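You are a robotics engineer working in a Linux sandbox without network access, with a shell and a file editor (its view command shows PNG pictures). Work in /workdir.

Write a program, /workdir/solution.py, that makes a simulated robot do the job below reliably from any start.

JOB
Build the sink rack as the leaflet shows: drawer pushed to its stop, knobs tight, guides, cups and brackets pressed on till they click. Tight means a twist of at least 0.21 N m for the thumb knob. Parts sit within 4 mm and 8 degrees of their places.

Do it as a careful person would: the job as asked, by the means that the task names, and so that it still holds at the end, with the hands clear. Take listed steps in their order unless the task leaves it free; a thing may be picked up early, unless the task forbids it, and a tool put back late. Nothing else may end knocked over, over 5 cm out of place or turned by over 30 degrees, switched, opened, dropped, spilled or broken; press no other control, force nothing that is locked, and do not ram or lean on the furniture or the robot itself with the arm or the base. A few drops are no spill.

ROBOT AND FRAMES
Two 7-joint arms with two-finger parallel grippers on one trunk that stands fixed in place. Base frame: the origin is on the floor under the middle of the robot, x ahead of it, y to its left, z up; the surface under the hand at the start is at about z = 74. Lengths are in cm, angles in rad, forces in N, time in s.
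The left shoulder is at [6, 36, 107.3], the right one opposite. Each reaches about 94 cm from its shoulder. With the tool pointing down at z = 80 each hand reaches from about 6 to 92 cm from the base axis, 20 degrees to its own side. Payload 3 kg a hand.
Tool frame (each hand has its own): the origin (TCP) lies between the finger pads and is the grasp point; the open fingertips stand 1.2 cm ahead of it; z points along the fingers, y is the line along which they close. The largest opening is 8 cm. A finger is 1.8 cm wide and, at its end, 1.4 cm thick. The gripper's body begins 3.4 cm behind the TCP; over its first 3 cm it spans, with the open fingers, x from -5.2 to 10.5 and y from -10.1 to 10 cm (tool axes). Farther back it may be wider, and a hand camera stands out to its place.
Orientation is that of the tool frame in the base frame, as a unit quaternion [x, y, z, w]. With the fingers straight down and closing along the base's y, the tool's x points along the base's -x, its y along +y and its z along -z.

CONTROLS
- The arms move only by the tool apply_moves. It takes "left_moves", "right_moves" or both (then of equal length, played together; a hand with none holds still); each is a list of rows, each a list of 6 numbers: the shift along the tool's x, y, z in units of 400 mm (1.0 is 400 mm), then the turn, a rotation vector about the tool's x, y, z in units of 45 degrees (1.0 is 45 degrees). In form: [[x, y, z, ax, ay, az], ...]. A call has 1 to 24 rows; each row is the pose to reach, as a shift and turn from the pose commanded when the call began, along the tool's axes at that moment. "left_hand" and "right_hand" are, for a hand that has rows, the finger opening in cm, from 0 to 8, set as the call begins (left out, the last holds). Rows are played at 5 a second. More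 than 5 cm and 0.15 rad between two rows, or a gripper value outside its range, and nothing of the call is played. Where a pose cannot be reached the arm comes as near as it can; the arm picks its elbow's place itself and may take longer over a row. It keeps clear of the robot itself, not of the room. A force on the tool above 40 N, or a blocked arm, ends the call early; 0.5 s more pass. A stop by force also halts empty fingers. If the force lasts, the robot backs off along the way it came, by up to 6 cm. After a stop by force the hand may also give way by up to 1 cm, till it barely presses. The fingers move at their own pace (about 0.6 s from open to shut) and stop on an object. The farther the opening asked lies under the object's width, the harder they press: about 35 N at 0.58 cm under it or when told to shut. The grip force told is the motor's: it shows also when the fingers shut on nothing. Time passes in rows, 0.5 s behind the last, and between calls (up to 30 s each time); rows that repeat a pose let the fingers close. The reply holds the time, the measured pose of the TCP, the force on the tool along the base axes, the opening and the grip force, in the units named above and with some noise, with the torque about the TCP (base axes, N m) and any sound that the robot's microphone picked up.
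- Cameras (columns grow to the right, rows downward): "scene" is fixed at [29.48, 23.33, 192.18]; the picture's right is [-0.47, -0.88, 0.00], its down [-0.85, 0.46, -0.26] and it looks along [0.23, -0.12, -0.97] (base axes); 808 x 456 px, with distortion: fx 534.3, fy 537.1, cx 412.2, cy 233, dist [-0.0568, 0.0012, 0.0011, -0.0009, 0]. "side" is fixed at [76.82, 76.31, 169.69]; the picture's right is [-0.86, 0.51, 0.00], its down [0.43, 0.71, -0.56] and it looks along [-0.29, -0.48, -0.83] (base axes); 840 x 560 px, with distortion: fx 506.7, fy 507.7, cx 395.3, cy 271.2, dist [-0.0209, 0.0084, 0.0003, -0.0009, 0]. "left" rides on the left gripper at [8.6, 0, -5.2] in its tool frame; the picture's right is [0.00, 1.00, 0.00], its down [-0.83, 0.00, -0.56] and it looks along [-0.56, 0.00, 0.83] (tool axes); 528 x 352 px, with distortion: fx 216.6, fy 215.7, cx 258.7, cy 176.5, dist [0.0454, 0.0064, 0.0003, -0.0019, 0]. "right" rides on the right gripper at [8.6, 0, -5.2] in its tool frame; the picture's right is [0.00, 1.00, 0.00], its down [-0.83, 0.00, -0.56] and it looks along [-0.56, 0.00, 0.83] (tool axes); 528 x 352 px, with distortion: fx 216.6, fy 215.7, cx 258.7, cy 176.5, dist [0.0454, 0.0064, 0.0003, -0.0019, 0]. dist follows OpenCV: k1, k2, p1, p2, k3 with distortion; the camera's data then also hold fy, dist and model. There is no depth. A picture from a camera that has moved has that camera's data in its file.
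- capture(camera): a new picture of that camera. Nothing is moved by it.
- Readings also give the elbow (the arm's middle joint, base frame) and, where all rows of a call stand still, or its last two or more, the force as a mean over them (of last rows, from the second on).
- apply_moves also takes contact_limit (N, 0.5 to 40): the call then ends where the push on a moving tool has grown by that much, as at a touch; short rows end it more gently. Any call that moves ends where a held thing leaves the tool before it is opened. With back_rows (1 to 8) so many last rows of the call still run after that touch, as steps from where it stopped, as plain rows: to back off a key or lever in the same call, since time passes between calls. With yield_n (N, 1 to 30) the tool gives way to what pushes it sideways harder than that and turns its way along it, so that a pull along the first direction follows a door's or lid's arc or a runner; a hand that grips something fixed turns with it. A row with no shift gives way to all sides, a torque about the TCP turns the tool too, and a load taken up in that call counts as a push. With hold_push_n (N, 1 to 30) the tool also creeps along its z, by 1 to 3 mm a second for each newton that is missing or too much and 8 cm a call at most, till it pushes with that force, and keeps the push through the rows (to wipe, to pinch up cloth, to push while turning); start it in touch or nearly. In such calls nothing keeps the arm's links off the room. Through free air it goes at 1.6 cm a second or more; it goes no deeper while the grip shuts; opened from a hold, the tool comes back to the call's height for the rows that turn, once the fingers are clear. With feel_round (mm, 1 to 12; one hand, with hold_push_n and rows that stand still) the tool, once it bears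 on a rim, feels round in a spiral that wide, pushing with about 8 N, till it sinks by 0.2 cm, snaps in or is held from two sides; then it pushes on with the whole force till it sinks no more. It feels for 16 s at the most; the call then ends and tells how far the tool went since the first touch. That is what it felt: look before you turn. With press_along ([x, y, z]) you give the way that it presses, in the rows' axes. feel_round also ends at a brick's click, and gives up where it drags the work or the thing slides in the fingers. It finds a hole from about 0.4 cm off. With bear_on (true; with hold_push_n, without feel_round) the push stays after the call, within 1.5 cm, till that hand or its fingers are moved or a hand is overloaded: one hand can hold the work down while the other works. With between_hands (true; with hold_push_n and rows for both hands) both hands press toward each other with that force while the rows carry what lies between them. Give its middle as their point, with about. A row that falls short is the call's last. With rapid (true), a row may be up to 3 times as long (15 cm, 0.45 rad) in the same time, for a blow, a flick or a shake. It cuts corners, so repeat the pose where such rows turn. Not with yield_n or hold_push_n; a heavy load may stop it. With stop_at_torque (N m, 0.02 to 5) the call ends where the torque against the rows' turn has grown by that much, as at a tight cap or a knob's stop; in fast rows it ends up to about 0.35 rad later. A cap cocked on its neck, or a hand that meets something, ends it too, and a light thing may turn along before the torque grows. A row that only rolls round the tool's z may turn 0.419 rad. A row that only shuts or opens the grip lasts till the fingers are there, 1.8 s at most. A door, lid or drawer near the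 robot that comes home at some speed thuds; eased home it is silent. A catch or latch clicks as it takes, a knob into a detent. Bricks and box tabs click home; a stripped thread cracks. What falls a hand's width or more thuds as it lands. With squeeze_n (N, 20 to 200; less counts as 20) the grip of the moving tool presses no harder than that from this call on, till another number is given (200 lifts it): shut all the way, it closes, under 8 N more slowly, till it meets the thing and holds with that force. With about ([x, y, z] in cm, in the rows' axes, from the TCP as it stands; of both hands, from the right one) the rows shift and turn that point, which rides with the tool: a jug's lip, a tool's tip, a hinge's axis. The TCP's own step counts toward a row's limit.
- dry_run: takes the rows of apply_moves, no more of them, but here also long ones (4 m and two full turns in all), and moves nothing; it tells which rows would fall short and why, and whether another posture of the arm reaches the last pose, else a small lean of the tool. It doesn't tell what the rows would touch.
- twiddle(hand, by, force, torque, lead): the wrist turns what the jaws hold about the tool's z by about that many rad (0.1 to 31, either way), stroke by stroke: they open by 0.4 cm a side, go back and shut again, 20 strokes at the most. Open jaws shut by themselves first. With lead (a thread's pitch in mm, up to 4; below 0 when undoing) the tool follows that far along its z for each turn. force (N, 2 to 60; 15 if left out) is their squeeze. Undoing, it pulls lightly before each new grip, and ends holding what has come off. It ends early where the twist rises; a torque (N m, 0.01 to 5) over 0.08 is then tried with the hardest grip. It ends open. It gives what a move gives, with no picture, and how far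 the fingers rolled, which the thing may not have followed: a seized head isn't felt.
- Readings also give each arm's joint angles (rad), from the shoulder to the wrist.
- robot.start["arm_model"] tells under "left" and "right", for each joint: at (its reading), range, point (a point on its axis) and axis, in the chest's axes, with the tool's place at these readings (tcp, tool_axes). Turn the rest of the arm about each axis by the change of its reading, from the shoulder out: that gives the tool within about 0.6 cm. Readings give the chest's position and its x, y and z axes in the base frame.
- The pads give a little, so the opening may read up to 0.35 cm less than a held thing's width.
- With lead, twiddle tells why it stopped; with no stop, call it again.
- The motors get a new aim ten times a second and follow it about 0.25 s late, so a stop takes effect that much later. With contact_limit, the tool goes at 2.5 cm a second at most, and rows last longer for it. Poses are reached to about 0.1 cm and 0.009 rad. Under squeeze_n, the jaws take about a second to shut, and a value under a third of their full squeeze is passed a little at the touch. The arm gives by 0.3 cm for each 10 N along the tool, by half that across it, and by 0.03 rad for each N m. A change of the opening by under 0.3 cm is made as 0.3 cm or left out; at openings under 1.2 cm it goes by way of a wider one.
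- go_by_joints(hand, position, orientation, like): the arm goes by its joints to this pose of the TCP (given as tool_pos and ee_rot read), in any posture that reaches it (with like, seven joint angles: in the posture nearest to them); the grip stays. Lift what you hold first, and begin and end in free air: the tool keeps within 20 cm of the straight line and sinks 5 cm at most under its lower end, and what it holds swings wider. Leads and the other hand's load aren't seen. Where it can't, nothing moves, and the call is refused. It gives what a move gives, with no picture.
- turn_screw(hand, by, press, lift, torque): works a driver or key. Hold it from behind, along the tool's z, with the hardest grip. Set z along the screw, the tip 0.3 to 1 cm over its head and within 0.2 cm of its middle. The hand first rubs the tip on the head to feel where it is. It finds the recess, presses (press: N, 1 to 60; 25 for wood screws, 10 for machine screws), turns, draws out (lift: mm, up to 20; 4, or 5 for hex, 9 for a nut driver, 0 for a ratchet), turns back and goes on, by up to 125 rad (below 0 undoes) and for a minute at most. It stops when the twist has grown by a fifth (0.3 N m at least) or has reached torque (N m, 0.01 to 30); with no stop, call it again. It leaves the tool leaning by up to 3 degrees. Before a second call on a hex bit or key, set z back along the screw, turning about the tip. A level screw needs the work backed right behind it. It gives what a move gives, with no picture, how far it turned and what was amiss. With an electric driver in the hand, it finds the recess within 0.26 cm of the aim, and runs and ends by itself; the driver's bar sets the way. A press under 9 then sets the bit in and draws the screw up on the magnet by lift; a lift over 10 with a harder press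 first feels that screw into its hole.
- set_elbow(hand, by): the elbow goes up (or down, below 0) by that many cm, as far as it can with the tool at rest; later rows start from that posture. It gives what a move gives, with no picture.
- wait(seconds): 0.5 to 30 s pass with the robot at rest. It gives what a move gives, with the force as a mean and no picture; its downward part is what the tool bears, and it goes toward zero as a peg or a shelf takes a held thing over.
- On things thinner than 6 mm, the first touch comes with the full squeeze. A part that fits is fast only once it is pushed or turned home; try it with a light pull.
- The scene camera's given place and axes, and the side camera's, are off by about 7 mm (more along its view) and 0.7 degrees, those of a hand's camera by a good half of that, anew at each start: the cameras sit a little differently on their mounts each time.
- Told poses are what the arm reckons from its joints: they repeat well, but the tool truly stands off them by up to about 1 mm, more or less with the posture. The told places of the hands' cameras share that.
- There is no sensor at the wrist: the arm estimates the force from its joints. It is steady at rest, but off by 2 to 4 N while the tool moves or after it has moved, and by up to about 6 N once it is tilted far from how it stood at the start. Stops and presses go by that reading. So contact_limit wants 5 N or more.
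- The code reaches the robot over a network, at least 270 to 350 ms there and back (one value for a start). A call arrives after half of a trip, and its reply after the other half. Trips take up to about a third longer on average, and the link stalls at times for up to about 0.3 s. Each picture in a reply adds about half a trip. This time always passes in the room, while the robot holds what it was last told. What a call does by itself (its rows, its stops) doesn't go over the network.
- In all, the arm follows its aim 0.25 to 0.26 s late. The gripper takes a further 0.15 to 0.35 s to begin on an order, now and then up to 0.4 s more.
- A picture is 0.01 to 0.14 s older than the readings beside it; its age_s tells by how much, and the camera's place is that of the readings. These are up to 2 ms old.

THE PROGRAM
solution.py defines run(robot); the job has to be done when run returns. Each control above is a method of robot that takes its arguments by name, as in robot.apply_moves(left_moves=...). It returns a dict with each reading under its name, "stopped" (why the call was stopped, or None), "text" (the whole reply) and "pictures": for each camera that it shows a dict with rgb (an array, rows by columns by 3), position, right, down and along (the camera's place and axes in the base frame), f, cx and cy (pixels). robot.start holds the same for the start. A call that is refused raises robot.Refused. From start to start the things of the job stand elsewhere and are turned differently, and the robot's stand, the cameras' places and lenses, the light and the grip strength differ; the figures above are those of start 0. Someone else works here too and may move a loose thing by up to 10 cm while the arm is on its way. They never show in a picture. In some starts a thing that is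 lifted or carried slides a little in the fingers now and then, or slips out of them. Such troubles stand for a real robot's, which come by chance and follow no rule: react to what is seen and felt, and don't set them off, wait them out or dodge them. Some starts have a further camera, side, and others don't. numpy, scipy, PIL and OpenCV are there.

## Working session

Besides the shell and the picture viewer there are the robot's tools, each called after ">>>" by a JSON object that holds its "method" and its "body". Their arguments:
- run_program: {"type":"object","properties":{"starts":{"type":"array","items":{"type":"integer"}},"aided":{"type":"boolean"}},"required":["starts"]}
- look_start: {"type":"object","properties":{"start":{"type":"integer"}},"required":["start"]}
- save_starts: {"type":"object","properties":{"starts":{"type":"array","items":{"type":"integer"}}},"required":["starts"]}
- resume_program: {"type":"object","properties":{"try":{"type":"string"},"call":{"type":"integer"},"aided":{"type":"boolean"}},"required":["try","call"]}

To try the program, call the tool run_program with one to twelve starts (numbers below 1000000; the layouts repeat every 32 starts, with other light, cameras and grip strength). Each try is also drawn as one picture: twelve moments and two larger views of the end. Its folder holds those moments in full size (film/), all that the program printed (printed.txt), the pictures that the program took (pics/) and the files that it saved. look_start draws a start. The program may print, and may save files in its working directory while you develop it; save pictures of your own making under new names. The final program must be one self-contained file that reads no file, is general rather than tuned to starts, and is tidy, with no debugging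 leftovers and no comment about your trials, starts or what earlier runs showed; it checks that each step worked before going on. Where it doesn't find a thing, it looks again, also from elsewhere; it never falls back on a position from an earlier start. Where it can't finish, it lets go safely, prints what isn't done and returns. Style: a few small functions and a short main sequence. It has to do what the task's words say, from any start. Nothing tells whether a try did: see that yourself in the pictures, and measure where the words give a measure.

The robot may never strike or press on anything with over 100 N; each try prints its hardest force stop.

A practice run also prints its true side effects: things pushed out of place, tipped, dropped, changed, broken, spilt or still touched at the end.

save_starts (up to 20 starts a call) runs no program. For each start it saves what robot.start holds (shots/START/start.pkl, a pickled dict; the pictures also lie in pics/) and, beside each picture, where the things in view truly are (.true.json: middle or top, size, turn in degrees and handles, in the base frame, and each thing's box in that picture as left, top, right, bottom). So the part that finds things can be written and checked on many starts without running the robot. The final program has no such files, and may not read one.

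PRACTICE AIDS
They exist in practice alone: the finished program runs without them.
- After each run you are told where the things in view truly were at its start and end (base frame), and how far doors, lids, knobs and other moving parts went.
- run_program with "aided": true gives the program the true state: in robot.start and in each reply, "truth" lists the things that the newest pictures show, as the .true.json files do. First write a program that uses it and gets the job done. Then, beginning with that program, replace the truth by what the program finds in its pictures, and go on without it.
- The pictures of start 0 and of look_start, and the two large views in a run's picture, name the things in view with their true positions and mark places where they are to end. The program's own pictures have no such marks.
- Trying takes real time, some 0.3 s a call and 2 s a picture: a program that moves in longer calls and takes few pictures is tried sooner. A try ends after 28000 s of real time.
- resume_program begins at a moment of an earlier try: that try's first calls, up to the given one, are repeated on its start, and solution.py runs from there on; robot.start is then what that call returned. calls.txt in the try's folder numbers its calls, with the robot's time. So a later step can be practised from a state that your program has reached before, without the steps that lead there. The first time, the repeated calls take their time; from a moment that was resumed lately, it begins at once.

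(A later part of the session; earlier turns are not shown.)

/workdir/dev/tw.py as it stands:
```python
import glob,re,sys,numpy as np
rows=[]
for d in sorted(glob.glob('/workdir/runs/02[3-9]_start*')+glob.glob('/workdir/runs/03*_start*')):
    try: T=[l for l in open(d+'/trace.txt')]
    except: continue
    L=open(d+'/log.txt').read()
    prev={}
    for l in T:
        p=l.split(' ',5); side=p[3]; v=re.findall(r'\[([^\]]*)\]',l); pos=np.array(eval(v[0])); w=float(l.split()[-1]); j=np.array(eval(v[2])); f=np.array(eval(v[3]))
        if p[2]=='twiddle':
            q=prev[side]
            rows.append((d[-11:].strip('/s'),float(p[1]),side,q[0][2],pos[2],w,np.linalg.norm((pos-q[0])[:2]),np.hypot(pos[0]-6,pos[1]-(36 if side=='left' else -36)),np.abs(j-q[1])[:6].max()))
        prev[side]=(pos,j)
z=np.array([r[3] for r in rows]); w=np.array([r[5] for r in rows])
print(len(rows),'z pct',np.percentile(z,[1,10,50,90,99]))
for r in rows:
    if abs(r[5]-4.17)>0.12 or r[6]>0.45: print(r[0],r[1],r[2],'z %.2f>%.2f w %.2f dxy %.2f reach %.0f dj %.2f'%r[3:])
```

>>> {"method": "run_program", "body": {"starts": [27,29,32,34,73,74,75,77,81,82,83,84]}}

```text
start 27: the program ran to its end; ended at 2898 s after 1064 calls; force stops 0; side effects: none; picture: runs/028_start27/film.png
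truly, at the start (base frame, cm): rack base middle [61.1, 16.2, 75.9], turned -92.0 degrees; rack drawer middle [62.7, -9.0, 77.4], turned -90.0 degrees; rack post middle [50.3, 57.6, 81.4], turned -90.0 degrees; rack post middle [50.3, 51.2, 81.4], turned -90.0 degrees; rack post middle [50.3, 44.8, 81.4], turned -90.0 degrees; rack post middle [50.3, 38.4, 81.4], turned -90.0 degrees; rack shelf middle [62.3, 48.0, 76.0], turned -90.0 degrees; rag rod middle [42.2, -13.0, 75.7], turned -90.0 degrees; drawer guide middle [83.4, -25.9, 74.5], turned -79.0 degrees; drawer guide middle [53.4, -26.2, 75.7], turned 47.0 degrees; thumb knob middle [36.5, 52.6, 75.4], turned 8.0 degrees; thumb knob middle [40.8, 45.2, 75.9], turned -33.0 degrees; thumb knob middle [43.1, 65.8, 75.3], turned -28.0 degrees; thumb knob middle [48.0, 27.0, 75.4], turned -101.0 degrees; brush cup middle [48.4, -3.6, 77.9], turned -90.0 degrees; rail bracket middle [43.9, -32.5, 74.8], turned -39.0 degrees
truly, at the end (base frame, cm): rack base middle [61.1, 16.2, 75.9], turned -93.0 degrees; rack drawer middle [61.2, 16.2, 78.4], turned -93.0 degrees; rack post middle [66.0, 4.9, 82.4], turned -5.0 degrees; rack post middle [67.0, 26.9, 82.4], turned -5.0 degrees; rack shelf middle [61.0, 16.3, 89.5], turned -92.0 degrees; rag rod middle [51.1, 16.7, 89.5], turned -92.0 degrees; drawer guide middle [60.6, 7.3, 76.0], turned 88.0 degrees; thumb knob middle [55.0, 5.4, 90.3], turned 144.0 degrees; thumb knob middle [55.9, 27.4, 90.3], turned -70.0 degrees; thumb knob middle [66.0, 4.9, 90.3], turned -90.0 degrees; thumb knob middle [67.0, 26.9, 90.3], turned -157.0 degrees; brush cup middle [70.4, 20.1, 88.3], turned -92.0 degrees; rail bracket middle [52.1, 10.8, 90.1], turned -91.0 degrees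; brush cup middle [70.1, 11.8, 88.3], turned -92.0 degrees; rail bracket middle [52.5, 22.4, 90.1], turned -92.0 degrees; parts tray middle [55.3, 48.0, 75.0], turned -90.0 degrees
secure True 6 0
failed [] cpu 195 MB 321

start 29: the program ran to its end; ended at 3761 s after 1580 calls; force stops 0; side effects: none; picture: runs/028_start29/film.png
truly, at the start (base frame, cm): rack base middle [64.1, 12.9, 75.9], turned -73.0 degrees; rack drawer middle [67.7, -14.0, 77.4], turned -90.0 degrees; rack post middle [53.2, 53.0, 81.4], turned -91.0 degrees; rack post middle [53.0, 46.6, 81.4], turned -91.0 degrees; rack post middle [52.9, 40.2, 81.4], turned -91.0 degrees; rack post middle [52.7, 33.8, 81.4], turned -91.0 degrees; rack shelf middle [65.0, 43.1, 76.0], turned -91.0 degrees; rag rod middle [47.2, -18.0, 75.7], turned -90.0 degrees; drawer guide middle [66.9, -38.0, 74.5], turned 81.0 degrees; drawer guide middle [40.9, -20.8, 74.5], turned -89.0 degrees; thumb knob middle [45.7, 42.6, 75.8], turned 113.0 degrees; thumb knob middle [47.9, 51.4, 75.8], turned -91.0 degrees; thumb knob middle [41.1, 19.4, 75.4], turned -147.0 degrees; thumb knob middle [46.8, 4.3, 75.4], turned -175.0 degrees; brush cup middle [53.4, -8.6, 77.9], turned -90.0 degrees; rail bracket middle [79.2, -34.1, 74.8], turned -104.0 degrees
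truly, at the end (base frame, cm): rack base middle [53.6, 12.5, 75.9], turned -79.0 degrees; rack drawer middle [53.8, 12.5, 78.4], turned -79.0 degrees; rack post middle [50.3, 0.6, 82.4], turned -79.0 degrees; rack post middle [61.1, 2.8, 82.4], turned 10.0 degrees; rack post middle [46.0, 22.3, 82.4], turned -80.0 degrees; rack post middle [56.8, 24.4, 82.4], turned -80.0 degrees; rack shelf middle [53.5, 12.6, 89.5], turned -79.0 degrees; rag rod middle [43.8, 10.7, 89.5], turned -79.0 degrees; drawer guide middle [51.8, 21.3, 76.0], turned -79.0 degrees; drawer guide middle [55.3, 3.8, 76.0], turned -79.0 degrees; thumb knob middle [61.1, 2.8, 90.3], turned -156.0 degrees; thumb knob middle [46.0, 22.3, 90.3], turned 167.0 degrees; thumb knob middle [56.8, 24.4, 90.3], turned 174.0 degrees; thumb knob middle [70.2, 0.5, 75.4], turned -12.0 degrees; brush cup middle [63.4, 10.3, 88.3], turned -79.0 degrees; rail bracket middle [43.9, 16.5, 90.1], turned -78.0 degrees
secure True 6 0
failed [11] cpu 310 MB 258

start 32: the program ran to its end; ended at 3285 s after 1296 calls; force stops 0; side effects: none; picture: runs/028_start32/film.png
truly, at the start (base frame, cm): rack base middle [57.7, 16.6, 75.9], turned -87.0 degrees; rack drawer middle [62.7, -9.0, 77.4], turned -90.0 degrees; rack post middle [50.3, 57.6, 81.4], turned -90.0 degrees; rack post middle [50.3, 51.2, 81.4], turned -90.0 degrees; rack post middle [50.3, 44.8, 81.4], turned -90.0 degrees; rack post middle [50.3, 38.4, 81.4], turned -90.0 degrees; rack shelf middle [62.3, 48.0, 76.0], turned -90.0 degrees; rag rod middle [42.2, -13.0, 75.7], turned -90.0 degrees; drawer guide middle [63.2, -34.1, 74.5], turned 34.0 degrees; drawer guide middle [38.5, -31.9, 74.5], turned 21.0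 degrees; thumb knob middle [62.2, 65.5, 75.4], turned 145.0 degrees; thumb knob middle [46.0, 59.5, 75.9], turned -95.0 degrees; thumb knob middle [42.9, 54.8, 75.8], turned -156.0 degrees; thumb knob middle [38.7, 38.6, 75.8], turned 159.0 degrees; brush cup middle [73.3, 8.1, 76.4], turned -6.0 degrees; rail bracket middle [49.1, -3.5, 75.2], turned -130.0 degrees
truly, at the end (base frame, cm): rack base middle [57.9, 16.5, 75.9], turned -87.0 degrees; rack drawer middle [58.0, 16.6, 78.4], turned -87.0 degrees; rack post middle [63.8, 5.7, 82.5], turned 1.0 degrees; rack post middle [62.8, 27.7, 82.5], turned 1.0 degrees; rack post middle [51.8, 27.2, 82.4], turned -179.0 degrees; rack post middle [52.8, 5.3, 82.4], turned -178.0 degrees; rack shelf middle [57.8, 16.6, 89.5], turned -87.0 degrees; rag rod middle [47.9, 16.0, 89.5], turned -87.0 degrees; drawer guide middle [58.2, 7.6, 76.0], turned 93.0 degrees; drawer guide middle [57.4, 25.4, 76.0], turned -87.0 degrees; thumb knob middle [63.8, 5.7, 90.3], turned -35.0 degrees; thumb knob middle [51.8, 27.2, 90.3], turned 60.0 degrees; thumb knob middle [62.8, 27.7, 90.3], turned 76.0 degrees; thumb knob middle [52.8, 5.3, 90.3], turned -55.0 degrees; brush cup middle [67.3, 12.9, 88.3], turned -87.0 degrees; rail bracket middle [48.8, 21.9, 90.1], turned -87.0 degrees
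secure True 6 0
failed [] cpu 197 MB 333

start 34: the program ran to its end; ended at 2672 s after 989 calls; force stops 0; side effects: none; picture: runs/028_start34/film.png
truly, at the start (base frame, cm): rack base middle [68.9, 5.5, 75.9], turned -85.0 degrees; rack drawer middle [72.7, -19.0, 77.4], turned -90.0 degrees; rack post middle [60.3, 47.6, 81.4], turned -90.0 degrees; rack post middle [60.3, 41.2, 81.4], turned -90.0 degrees; rack post middle [60.3, 34.8, 81.4], turned -90.0 degrees; rack post middle [60.3, 28.4, 81.4], turned -90.0 degrees; rack shelf middle [72.3, 38.0, 76.0], turned -90.0 degrees; rag rod middle [46.7, -14.1, 74.8], turned 87.0 degrees; drawer guide middle [58.6, -44.9, 74.5], turned 46.0 degrees; drawer guide middle [73.3, -44.9, 74.5], turned 110.0 degrees; thumb knob middle [64.8, 60.6, 75.4], turned 79.0 degrees; thumb knob middle [52.3, 46.8, 75.8], turned -177.0 degrees; thumb knob middle [84.2, 29.1, 75.4], turned 148.0 degrees; thumb knob middle [55.2, 8.5, 75.4], turned 144.0 degrees; brush cup middle [58.4, -13.6, 77.9], turned -90.0 degrees; rail bracket middle [44.9, -35.2, 74.8], turned -114.0 degrees
truly, at the end (base frame, cm): rack base middle [69.0, 5.5, 75.9], turned -85.0 degrees; rack drawer middle [69.2, 5.5, 78.4], turned -85.0 degrees; rack post middle [64.4, -6.0, 82.4], turned 3.0 degrees; rack post middle [62.4, 15.9, 82.4], turned -87.0 degrees; rack post middle [73.3, 17.0, 82.4], turned -87.0 degrees; rack post middle [75.3, -4.9, 82.4], turned 93.0 degrees; rack shelf middle [68.9, 5.6, 89.5], turned -84.0 degrees; rag rod middle [59.1, 4.7, 89.5], turned 95.0 degrees; drawer guide middle [69.7, -3.4, 76.0], turned 95.0 degrees; drawer guide middle [68.0, 14.4, 76.0], turned -85.0 degrees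; thumb knob middle [75.3, -4.9, 90.3], turned 140.0 degrees; thumb knob middle [62.4, 15.9, 90.3], turned 28.0 degrees; thumb knob middle [64.4, -6.0, 90.3], turned 153.0 degrees; thumb knob middle [73.3, 17.0, 90.3], turned 12.0 degrees; brush cup middle [78.5, 2.3, 88.3], turned -85.0 degrees; rail bracket middle [59.7, 10.5, 90.1], turned -84.0 degrees
secure True 6 0
failed [] cpu 167 MB 317

start 73: the program ran to its end; ended at 3430 s after 1283 calls; force stops 0; side effects: none; picture: runs/028_start73/film.png
truly, at the start (base frame, cm): rack base middle [68.8, 7.5, 75.9], turned -90.0 degrees; rack drawer middle [72.7, -19.0, 77.4], turned -90.0 degrees; rack post middle [60.3, 47.6, 81.4], turned -90.0 degrees; rack post middle [60.3, 41.2, 81.4], turned -90.0 degrees; rack post middle [60.3, 34.8, 81.4], turned -90.0 degrees; rack post middle [60.3, 28.4, 81.4], turned -90.0 degrees; rack shelf middle [72.3, 38.0, 76.0], turned -90.0 degrees; rag rod middle [76.1, -42.2, 74.7], turned 143.0 degrees; drawer guide middle [58.7, -18.9, 74.9], turned 69.0 degrees; drawer guide middle [57.7, -43.2, 74.5], turned -27.0 degrees; thumb knob middle [51.1, 59.8, 75.4], turned -150.0 degrees; thumb knob middle [52.4, 46.0, 75.9], turned -97.0 degrees; thumb knob middle [46.6, 28.8, 75.4], turned -55.0 degrees; thumb knob middle [80.5, 21.8, 75.4], turned 176.0 degrees; brush cup middle [56.6, -4.6, 76.4], turned -84.0 degrees; rail bracket middle [45.1, -34.2, 74.8], turned -122.0 degrees
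truly, at the end (base frame, cm): rack base middle [69.0, 7.5, 75.9], turned -89.0 degrees; rack drawer middle [69.2, 7.5, 78.4], turned -89.0 degrees; rack post middle [63.7, -3.6, 82.4], turned -1.0 degrees; rack post middle [74.6, -3.3, 82.4], turned 89.0 degrees; rack post middle [74.3, 18.7, 82.4], turned -91.0 degrees; rack post middle [63.2, 18.4, 82.4], turned 90.0 degrees; rack shelf middle [69.0, 7.5, 89.5], turned -89.0 degrees; rag rod middle [59.2, 7.5, 89.5], turned -89.0 degrees; drawer guide middle [69.1, -1.4, 76.0], turned 91.0 degrees; drawer guide middle [68.8, 16.4, 76.0], turned 91.0 degrees; thumb knob middle [74.6, -3.3, 90.3], turned 172.0 degrees; thumb knob middle [63.2, 18.4, 90.3], turned 153.0 degrees; thumb knob middle [63.7, -3.6, 90.3], turned 163.0 degrees; thumb knob middle [74.3, 18.7, 90.3], turned -106.0 degrees; brush cup middle [78.2, 12.0, 88.3], turned -89.0 degrees; rail bracket middle [60.2, 13.1, 90.1], turned -89.0 degrees
secure True 6 0
failed [] cpu 211 MB 331

start 74: the program ran to its end; ended at 3755 s after 1424 calls; force stops 1, the hardest at 40 N; side effects: none; picture: runs/028_start74/film.png
truly, at the start (base frame, cm): rack base middle [58.3, 13.7, 75.9], turned -88.0 degrees; rack drawer middle [60.2, -13.1, 77.4], turned -5.0 degrees; rack post middle [50.3, 52.6, 81.4], turned -90.0 degrees; rack post middle [50.3, 46.2, 81.4], turned -90.0 degrees; rack post middle [50.3, 39.8, 81.4], turned -90.0 degrees; rack post middle [50.3, 33.4, 81.4], turned -90.0 degrees; rack shelf middle [62.3, 43.0, 76.0], turned -90.0 degrees; rag rod middle [37.1, -27.2, 74.7], turned -83.0 degrees; drawer guide middle [61.7, -41.3, 74.5], turned -93.0 degrees; drawer guide middle [40.6, 0.6, 74.5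], turned 101.0 degrees; thumb knob middle [45.5, 52.1, 75.8], turned 176.0 degrees; thumb knob middle [61.9, 59.9, 75.3], turned -35.0 degrees; thumb knob middle [73.0, 24.2, 75.4], turned -90.0 degrees; thumb knob middle [45.1, 17.0, 75.4], turned 137.0 degrees; brush cup middle [48.4, -8.6, 77.9], turned -90.0 degrees; rail bracket middle [51.4, -43.2, 74.8], turned -40.0 degrees
truly, at the end (base frame, cm): rack base middle [59.7, 14.0, 75.9], turned -88.0 degrees; rack drawer middle [59.8, 14.0, 78.4], turned -88.0 degrees; rack post middle [64.8, 25.2, 82.4], turned 1.0 degrees; rack post middle [65.5, 3.2, 82.4], turned 0.0 degrees; rack post middle [53.7, 24.9, 82.4], turned -179.0 degrees; rack post middle [54.5, 2.8, 82.4], turned 0.0 degrees; rack shelf middle [59.7, 14.1, 89.5], turned -87.0 degrees; rag rod middle [49.9, 13.6, 89.5], turned -87.0 degrees; drawer guide middle [60.0, 5.1, 76.0], turned 93.0 degrees; thumb knob middle [54.5, 2.8, 90.3], turned 130.0 degrees; thumb knob middle [53.7, 24.9, 90.3], turned 166.0 degrees; thumb knob middle [65.5, 3.2, 90.3], turned 112.0 degrees; thumb knob middle [64.8, 25.2, 90.3], turned -88.0 degrees; brush cup middle [69.1, 10.4, 88.3], turned -87.0 degrees; rail bracket middle [50.7, 19.5, 90.1], turned -87.0 degrees; brush cup middle [68.7, 18.7, 88.3], turned -88.0 degrees
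secure True 6 0
failed [] cpu 242 MB 317

start 75: the program ran to its end; ended at 2835 s after 1077 calls; force stops 0; side effects: none; picture: runs/028_start75/film.png
truly, at the start (base frame, cm): rack base middle [65.7, 5.2, 75.9], turned -87.0 degrees; rack drawer middle [67.7, -19.0, 77.4], turned -90.0 degrees; rack post middle [55.3, 47.6, 81.4], turned -90.0 degrees; rack post middle [55.3, 41.2, 81.4], turned -90.0 degrees; rack post middle [55.3, 34.8, 81.4], turned -90.0 degrees; rack post middle [55.3, 28.4, 81.4], turned -90.0 degrees; rack shelf middle [67.3, 38.0, 76.0], turned -90.0 degrees; rag rod middle [41.2, -17.8, 74.7], turned 89.0 degrees; drawer guide middle [42.6, -33.3, 75.2], turned 180.0 degrees; drawer guide middle [81.1, -37.7, 74.5], turned -26.0 degrees; thumb knob middle [47.6, 56.4, 75.4], turned -81.0 degrees; thumb knob middle [53.1, 60.0, 75.4], turned 126.0 degrees; thumb knob middle [42.0, 50.5, 75.4], turned -174.0 degrees; thumb knob middle [54.3, 3.8, 75.4], turned -9.0 degrees; brush cup middle [56.2, -12.5, 77.1], turned -89.0 degrees; rail bracket middle [51.5, -3.8, 74.8], turned 136.0 degrees
truly, at the end (base frame, cm): rack base middle [65.4, 4.9, 75.9], turned -87.0 degrees; rack drawer middle [65.6, 5.0, 78.4], turned -87.0 degrees; rack post middle [60.4, -6.3, 82.4], turned 1.0 degrees; rack post middle [71.4, -5.8, 82.4], turned -89.0 degrees; rack post middle [70.3, 16.2, 82.4], turned -89.0 degrees; rack post middle [59.3, 15.6, 82.4], turned -89.0 degrees; rack shelf middle [65.4, 5.0, 89.5], turned -87.0 degrees; rag rod middle [55.6, 4.3, 89.5], turned 93.0 degrees; drawer guide middle [65.8, -4.0, 76.0], turned 94.0 degrees; drawer guide middle [64.9, 13.8, 76.0], turned -87.0 degrees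; thumb knob middle [71.4, -5.8, 90.3], turned 150.0 degrees; thumb knob middle [59.3, 15.6, 90.3], turned 30.0 degrees; thumb knob middle [60.3, -6.3, 90.3], turned 0.0 degrees; thumb knob middle [70.3, 16.2, 90.3], turned 18.0 degrees; brush cup middle [74.8, 1.4, 88.3], turned -87.0 degrees; rail bracket middle [56.4, 10.3, 90.1], turned -86.0 degrees
secure True 6 0
failed [] cpu 192 MB 331

start 77: the program ran to its end; ended at 3519 s after 1353 calls; force stops 0; side effects: none; picture: runs/028_start77/film.png
truly, at the start (base frame, cm): rack base middle [58.3, 5.4, 75.9], turned -88.0 degrees; rack drawer middle [62.7, -19.0, 77.4], turned -90.0 degrees; rack post middle [51.8, 47.6, 81.4], turned -88.0 degrees; rack post middle [52.0, 41.2, 81.4], turned -88.0 degrees; rack post middle [52.2, 34.8, 81.4], turned -88.0 degrees; rack post middle [52.4, 28.4, 81.4], turned -88.0 degrees; rack shelf middle [64.1, 38.3, 76.0], turned -88.0 degrees; rag rod middle [50.2, -41.3, 74.7], turned 165.0 degrees; drawer guide middle [49.8, -10.9, 75.8], turned -75.0 degrees; drawer guide middle [42.8, -32.0, 74.9], turned -34.0 degrees; thumb knob middle [42.0, 47.0, 75.9], turned 16.0 degrees; thumb knob middle [37.5, 39.7, 75.4], turned 155.0 degrees; thumb knob middle [48.0, 52.2, 75.7], turned 124.0 degrees; thumb knob middle [40.9, 8.9, 75.4], turned -134.0 degrees; brush cup middle [69.3, -41.9, 76.4], turned -113.0 degrees; rail bracket middle [42.3, -10.8, 75.6], turned -90.0 degrees
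truly, at the end (base frame, cm): rack base middle [58.2, 5.5, 75.9], turned -86.0 degrees; rack drawer middle [58.3, 5.5, 78.4], turned -87.0 degrees; rack post middle [51.9, 16.1, 82.4], turned 2.0 degrees; rack post middle [64.2, -5.2, 82.4], turned 2.0 degrees; rack post middle [62.9, 16.8, 82.4], turned -88.0 degrees; rack post middle [53.3, -5.9, 82.4], turned -88.0 degrees; rack shelf middle [58.1, 5.4, 89.5], turned -86.0 degrees; rag rod middle [48.2, 4.7, 89.5], turned -86.0 degrees; drawer guide middle [58.6, -3.4, 76.0], turned 93.0 degrees; drawer guide middle [57.5, 14.3, 76.0], turned -87.0 degrees; thumb knob middle [53.3, -5.9, 90.3], turned 38.0 degrees; thumb knob middle [64.2, -5.2, 90.3], turned 178.0 degrees; thumb knob middle [51.9, 16.1, 90.3], turned -174.0 degrees; thumb knob middle [62.9, 16.8, 90.3], turned -154.0 degrees; brush cup middle [67.1, 10.2, 88.3], turned -87.0 degrees; rail bracket middle [49.8, -1.0, 90.1], turned -86.0 degrees
secure True 6 0
failed [] cpu 376 MB 347

start 81: the program ran to its end; ended at 2999 s after 1159 calls; force stops 0; side effects: none; picture: runs/028_start81/film.png
truly, at the start (base frame, cm): rack base middle [68.3, 19.4, 75.9], turned -91.0 degrees; rack drawer middle [72.7, -9.0, 77.4], turned -90.0 degrees; rack post middle [60.3, 57.6, 81.4], turned -90.0 degrees; rack post middle [60.3, 51.2, 81.4], turned -90.0 degrees; rack post middle [60.3, 44.8, 81.4], turned -90.0 degrees; rack post middle [60.3, 38.4, 81.4], turned -90.0 degrees; rack shelf middle [72.3, 48.0, 76.0], turned -90.0 degrees; rag rod middle [55.5, -32.5, 74.7], turned 45.0 degrees; drawer guide middle [82.8, -23.1, 74.9], turned 4.0 degrees; drawer guide middle [75.1, -31.7, 74.5], turned 75.0 degrees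; thumb knob middle [60.6, 65.7, 75.4], turned -122.0 degrees; thumb knob middle [50.8, 50.7, 75.8], turned -175.0 degrees; thumb knob middle [48.0, 64.0, 75.4], turned 130.0 degrees; thumb knob middle [54.1, 24.9, 75.4], turned -3.0 degrees; brush cup middle [53.9, -3.7, 76.8], turned -13.0 degrees; rail bracket middle [71.9, -21.6, 75.2], turned 111.0 degrees
truly, at the end (base frame, cm): rack base middle [68.5, 19.3, 75.9], turned -91.0 degrees; rack drawer middle [68.6, 19.3, 78.4], turned -91.0 degrees; rack post middle [73.6, 8.2, 82.4], turned -3.0 degrees; rack post middle [63.1, 30.4, 82.4], turned -3.0 degrees; rack post middle [62.6, 8.4, 82.4], turned -93.0 degrees; rack post middle [74.1, 30.2, 82.4], turned -93.0 degrees; rack shelf middle [68.4, 19.3, 89.5], turned -92.0 degrees; rag rod middle [58.6, 19.8, 89.5], turned -92.0 degrees; drawer guide middle [68.1, 10.4, 76.0], turned 89.0 degrees; drawer guide middle [68.6, 28.2, 76.0], turned 89.0 degrees; thumb knob middle [63.1, 30.4, 90.3], turned 178.0 degrees; thumb knob middle [74.1, 30.2, 90.3], turned 140.0 degrees; thumb knob middle [73.6, 8.2, 90.3], turned 64.0 degrees; thumb knob middle [62.6, 8.4, 90.3], turned 84.0 degrees; brush cup middle [77.5, 14.9, 88.3], turned -91.0 degrees; rail bracket middle [59.6, 13.8, 90.1], turned -92.0 degrees
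secure True 6 0
failed [] cpu 200 MB 259

start 82: the program ran to its end; ended at 3044 s after 1149 calls; force stops 0; side effects: none; picture: runs/028_start82/film.png
truly, at the start (base frame, cm): rack base middle [54.2, 1.3, 75.9], turned -88.0 degrees; rack drawer middle [57.7, -24.0, 77.4], turned -90.0 degrees; rack post middle [45.3, 42.6, 81.4], turned -90.0 degrees; rack post middle [45.3, 36.2, 81.4], turned -90.0 degrees; rack post middle [45.3, 29.8, 81.4], turned -90.0 degrees; rack post middle [45.3, 23.4, 81.4], turned -90.0 degrees; rack shelf middle [57.3, 33.0, 76.0], turned -90.0 degrees; rag rod middle [32.0, -30.3, 74.7], turned 90.0 degrees; drawer guide middle [68.8, -36.9, 74.5], turned 41.0 degrees; drawer guide middle [69.3, -6.9, 74.5], turned -116.0 degrees; thumb knob middle [36.6, 32.1, 75.8], turned 13.0 degrees; thumb knob middle [30.9, 32.2, 75.4], turned -173.0 degrees; thumb knob middle [36.7, 49.4, 75.4], turned 158.0 degrees; thumb knob middle [40.8, 13.9, 75.4], turned 119.0 degrees; brush cup middle [40.5, -8.8, 76.4], turned 23.0 degrees; rail bracket middle [46.0, -25.7, 75.2], turned -41.0 degrees
truly, at the end (base frame, cm): rack base middle [54.2, 1.3, 75.9], turned -88.0 degrees; rack drawer middle [54.4, 1.3, 78.4], turned -88.0 degrees; rack post middle [48.2, 12.0, 82.4], turned -179.0 degrees; rack post middle [49.0, -9.9, 82.4], turned -180.0 degrees; rack post middle [59.2, 12.5, 82.4], turned 91.0 degrees; rack post middle [60.0, -9.5, 82.4], turned -90.0 degrees; rack shelf middle [54.1, 1.2, 89.5], turned -88.0 degrees; rag rod middle [44.3, 0.6, 89.5], turned 92.0 degrees; drawer guide middle [54.4, -7.6, 76.0], turned 92.0 degrees; drawer guide middle [53.8, 10.2, 76.0], turned -88.0 degrees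; thumb knob middle [48.2, 12.0, 90.3], turned -84.0 degrees; thumb knob middle [59.2, 12.5, 90.3], turned -125.0 degrees; thumb knob middle [60.0, -9.5, 90.3], turned 64.0 degrees; thumb knob middle [49.0, -9.9, 90.3], turned 157.0 degrees; brush cup middle [63.5, -2.6, 88.3], turned -88.0 degrees; rail bracket middle [45.6, -5.0, 90.1], turned -87.0 degrees
secure True 6 0
failed [] cpu 192 MB 318

start 83: the program ran to its end; ended at 2801 s after 1053 calls; force stops 0; side effects: none; picture: runs/028_start83/film.png
truly, at the start (base frame, cm): rack base middle [68.5, 11.5, 75.9], turned -90.0 degrees; rack drawer middle [72.7, -14.0, 77.4], turned -90.0 degrees; rack post middle [59.6, 50.6, 81.4], turned -89.0 degrees; rack post middle [59.8, 44.2, 81.4], turned -89.0 degrees; rack post middle [59.9, 37.8, 81.4], turned -89.0 degrees; rack post middle [60.0, 31.4, 81.4], turned -89.0 degrees; rack shelf middle [71.8, 41.2, 76.0], turned -89.0 degrees; rag rod middle [56.2, -16.9, 75.5], turned -168.0 degrees; drawer guide middle [66.9, -38.5, 74.5], turned 83.0 degrees; drawer guide middle [62.7, -26.4, 74.9], turned 162.0 degrees; thumb knob middle [46.1, 60.8, 75.4], turned -129.0 degrees; thumb knob middle [59.0, 58.6, 75.4], turned 104.0 degrees; thumb knob middle [52.4, 46.0, 75.8], turned -113.0 degrees; thumb knob middle [56.3, 29.4, 75.8], turned 60.0 degrees; brush cup middle [53.2, 0.6, 76.4], turned -100.0 degrees; rail bracket middle [59.8, -11.9, 75.2], turned 12.0 degrees
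truly, at the end (base frame, cm): rack base middle [68.6, 11.5, 75.9], turned -91.0 degrees; rack drawer middle [68.7, 11.4, 78.4], turned -91.0 degrees; rack post middle [63.0, 22.5, 82.4], turned -1.0 degrees; rack post middle [62.9, 0.5, 82.4], turned -92.0 degrees; rack post middle [74.1, 22.4, 82.4], turned -92.0 degrees; rack post middle [73.8, 0.4, 82.4], turned -93.0 degrees; rack shelf middle [68.5, 11.5, 89.5], turned -91.0 degrees; rag rod middle [58.6, 11.7, 89.5], turned 90.0 degrees; drawer guide middle [68.6, 20.4, 76.0], turned 89.0 degrees; drawer guide middle [68.4, 2.6, 76.0], turned -91.0 degrees; thumb knob middle [73.8, 0.4, 90.3], turned -158.0 degrees; thumb knob middle [74.1, 22.4, 90.3], turned -125.0 degrees; thumb knob middle [62.9, 0.5, 90.3], turned 45.0 degrees; thumb knob middle [63.0, 22.5, 90.3], turned 22.0 degrees; brush cup middle [77.7, 7.2, 88.3], turned -91.0 degrees; rail bracket middle [59.9, 17.4, 90.1], turned -90.0 degrees
secure True 6 0
failed [] cpu 174 MB 317

start 84: the program ran to its end; ended at 3139 s after 1222 calls; force stops 0; side effects: none; picture: runs/028_start84/film.png
truly, at the start (base frame, cm): rack base middle [69.6, 12.5, 75.9], turned -89.0 degrees; rack drawer middle [72.7, -14.0, 77.4], turned -90.0 degrees; rack post middle [60.3, 52.6, 81.4], turned -90.0 degrees; rack post middle [60.3, 46.2, 81.4], turned -90.0 degrees; rack post middle [60.3, 39.8, 81.4], turned -90.0 degrees; rack post middle [60.3, 33.4, 81.4], turned -90.0 degrees; rack shelf middle [72.3, 43.0, 76.0], turned -90.0 degrees; rag rod middle [48.4, -18.7, 75.3], turned 80.0 degrees; drawer guide middle [82.5, -34.3, 74.5], turned -16.0 degrees; drawer guide middle [59.2, -11.1, 74.9], turned 16.0 degrees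; thumb knob middle [56.0, 37.9, 75.8], turned 7.0 degrees; thumb knob middle [51.3, 54.2, 75.8], turned -132.0 degrees; thumb knob middle [67.5, 61.1, 75.4], turned 112.0 degrees; thumb knob middle [49.3, 12.8, 75.4], turned 148.0 degrees; brush cup middle [47.9, -0.2, 76.4], turned -180.0 degrees; rail bracket middle [54.3, 0.7, 74.8], turned 107.0 degrees
truly, at the end (base frame, cm): rack base middle [69.6, 12.4, 75.9], turned -89.0 degrees; rack drawer middle [69.7, 12.4, 78.4], turned -89.0 degrees; rack post middle [63.8, 23.3, 82.4], turned -1.0 degrees; rack post middle [64.2, 1.3, 82.4], turned -91.0 degrees; rack post middle [75.2, 1.5, 82.4], turned -91.0 degrees; rack post middle [74.8, 23.5, 82.4], turned -90.0 degrees; rack shelf middle [69.5, 12.4, 89.5], turned -89.0 degrees; rag rod middle [59.7, 12.1, 89.5], turned 91.0 degrees; drawer guide middle [69.3, 21.3, 76.0], turned -89.0 degrees; drawer guide middle [69.6, 3.5, 76.0], turned 91.0 degrees; thumb knob middle [63.8, 23.3, 90.3], turned 179.0 degrees; thumb knob middle [64.2, 1.3, 90.3], turned 86.0 degrees; thumb knob middle [75.2, 1.5, 90.3], turned 24.0 degrees; thumb knob middle [74.8, 23.5, 90.3], turned -115.0 degrees; brush cup middle [78.8, 8.4, 88.3], turned -89.0 degrees; rail bracket middle [60.9, 6.4, 90.1], turned -89.0 degrees
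secure True 6 0
failed [] cpu 191 MB 332
```

```bash
cd /workdir/runs; cp -r ../src /tmp/src_028; cat > ../dev/sb.sh <<'E'
#!/bin/bash
# setbacks of a run: sb.sh RUN starts...
r=$1; shift
for s in "$@"; do echo "== $s"; grep -E "^ *[0-9]+ (the |a |no |there |that |STOP|SOUND heard: (pop|thud)|drag|review: gone|shift rack|press home|Traceback)|no swing" /workdir/runs/0${r}_start$s/log.txt | grep -v "torque asked\|it sank and bears\|other arm is in the way" | sed 's/  */ /g' | cut -c1-120; done
E
chmod +x ../dev/sb.sh; ../dev/sb.sh 28 29 27 32 34 73 74 75 77 81 82 83 84; cd ../dev; python tw.py | grep -a "028_\|z pct"
```

```text
== 29
 442 the left hand did not get hold of the guide
 850 the post has left the left hand
1422 the knob has left the left hand
2121 drag knob [74.7 -1.3 75.4] [-1.4 -1.4 0. ] [-0.09 0.33 -0.94]
2139 there is no way to take the knob
2179 drag knob [74.9 -1.4 75.4] [-1.4 -1.4 0. ] [-0.09 0.33 -0.94]
2198 drag knob [73. -0.6 75.4] [-0.5 -1.9 0. ] [-0.24 0.52 -0.82]
2221 there is no way to take the knob
2262 there is no way to take the knob
2262 shift rack shelf [-1.9 0.5 0. ]
2320 there is no way to take the knob
2360 there is no way to take the knob
2360 shift rack shelf [-2. 0. 0.]
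2427 drag knob [72.4 -1.3 75.2] [-1.7 -1. 0. ] [-0.13 0.31 -0.94]
2447 there is no way to take the knob
2562 drag knob [72.3 -1.3 75.2] [-1.7 -1. 0. ] [-0.13 0.32 -0.94]
2585 drag knob [71.1 -1.7 75.2] [1.7 1. 0. ] [-0.19 0.54 -0.82]
2607 drag knob [72.6 -0.9 75.4] [-1.4 -1.4 0. ] [-0.28 0.5 -0.82]
2630 there is no way to take the knob
2673 there is no way to take the knob
2673 shift rack shelf [-2. 0. 0.]
2714 drag knob [70.9 -1. 75.1] [-1.4 -1.4 0. ] [-0.26 0.51 -0.82]
2737 there is no way to take the knob
2765 there is no way to take the knob
2765 shift rack shelf [-1.9 0.5 0. ]
2809 drag knob [69. -1.4 75.2] [1.7 1. 0. ] [-0.26 0.51 -0.82]
2831 there is no way to take the knob
2887 drag knob [69.3 -0.5 75.4] [ 0.5 -1.9 0. ] [-0.17 0.55 -0.82]
2909 there is no way to take the knob
2909 shift rack shelf [-6. 0. 0.]
2958 drag knob [69.2 -0.8 75.2] [1. 1.7 0. ] [ 0. 0. -1.]
3010 the left hand did not get hold of the knob
3159 the left hand did not get hold of the knob
3205 the left hand did not get hold of the knob
3246 the left hand did not get hold of the knob
== 27
 767 the knob has left the right hand
2267 the bracket has left the right hand
== 32
1037 the knob has left the left hand
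2719 that grip on the bracket does not take it to its place
2901 the cup has left the right hand
3063 the cup has left the left hand
== 34
== 73
 299 drag cup [85. -8.9 76.5] [-2. 3.5 0. ] [ 0.33 0.1 -0.94]
 495 the guide has left the right hand
 668 the left arm finds no way
 676 the right arm finds no way
1213 the post has left the left hand
2094 the knob has left the left hand
== 74
1071 STOP 494 stopped in row 7 (left hand): the arm was blocked (hand on something outside); the commanded pose is now t
1074 the left arm was stopped: stopped in row 7 (left hand): the arm was blocked (hand on something outside); the comman
1718 the knob has left the right hand
2165 the knob has left the right hand
2221 there is no way to take the knob
2221 shift rack shelf [1.9 0.5 0. ]
2722 drag bracket [ 45.7 -24.3 75.2] [-2. -3.5 0. ] [-0. 0. -1.]
2767 drag bracket [ 45.7 -24.3 75.2] [-2. 3.5 0. ] [-0. -0. -1.]
2854 the bracket has left the left hand
2943 drag bracket [ 57.7 -14.2 75.2] [-1.9 -0.5 0. ] [-0. 0. -1.]
2991 drag bracket [ 56.8 -14.6 75.2] [-1.4 -1.4 0. ] [-0. 0. -1.]
3044 drag bracket [ 56.4 -15.8 75.2] [ 2.8 -2.8 0. ] [-0. 0. -1.]
3124 drag bracket [ 56.9 -15. 75.2] [-2.3 -8.7 0. ] [-0. -0. -1.]
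3149 STOP 1138 stopped in row 15 (left hand): the force on the tool passed its limit at 40 N (the readings are from afte
3200 there is no way to take the bracket
3645 no swing left [ 2.7 -0.5 -1.4 1.9 -0.8 1.4 -3.1]
3645 the left arm finds no way
== 75
== 77
2994 that grip on the bracket does not take it to its place
3035 the left hand did not get hold of the bracket
3080 the left hand did not get hold of the bracket
== 81
 499 drag guide [ 83.5 -23. 74.5] [ 1.4 -1.4 0. ] [ 0.31 -0.15 -0.94]
 531 drag guide [ 82.7 -23.1 74.8] [1.7 1. 0. ] [ 0. -0. -1.]
 580 the guide has left the right hand
 636 drag guide [ 83.8 -22.3 74.4] [ 1. -1.7 0. ] [ 0. 0.34 -0.94]
1215 STOP 560 stopped in row 9 (left hand): the arm was blocked (hand on something outside); the commanded pose is now t
1215 the left arm was stopped: stopped in row 9 (left hand): the arm was blocked (hand on something outside); the comman
== 82
 392 drag guide [69.2 -6.9 74.5] [-1.4 1.4 0. ] [ 0. -0. -1.]
 439 drag guide [67.8 -5.6 74.5] [-0.5 1.9 0. ] [-0. 0. -1.]
 504 the guide has left the left hand
 687 drag guide [ 68.7 -36.9 74.5] [1.4 1.4 0. ] [ 0. 0. -1.]
== 83
== 84
 543 drag guide [ 59.2 -11.1 74.9] [-3.5 -2. 0. ] [-0. -0. -1.]
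 611 drag guide [ 58.3 -11.5 74.8] [-3.5 2. 0. ] [ 0. 0. -1.]
2700 that grip on the bracket does not take it to its place
880 z pct [92.14   92.21   92.31   92.62   92.8221]
```

```bash
cd /workdir; wc -l src/*.py; ls runs | tail -30
```

```text
   202 src/a_geom.py
   314 src/b_models.py
   337 src/c_motion.py
   475 src/d_vision.py
   149 src/e_look.py
   210 src/f_stock.py
   449 src/g_hold.py
   408 src/h_fit.py
  2544 total
025_start96
026_start0
026_start1
026_start2
026_start3
026_start4
027_start56
027_start58
027_start62
027_start63
027_start65
027_start67
027_start69
027_start71
027_start72
027_start80
027_start85
027_start92
028_start27
028_start29
028_start32
028_start34
028_start73
028_start74
028_start75
028_start77
028_start81
028_start82
028_start83
028_start84
```

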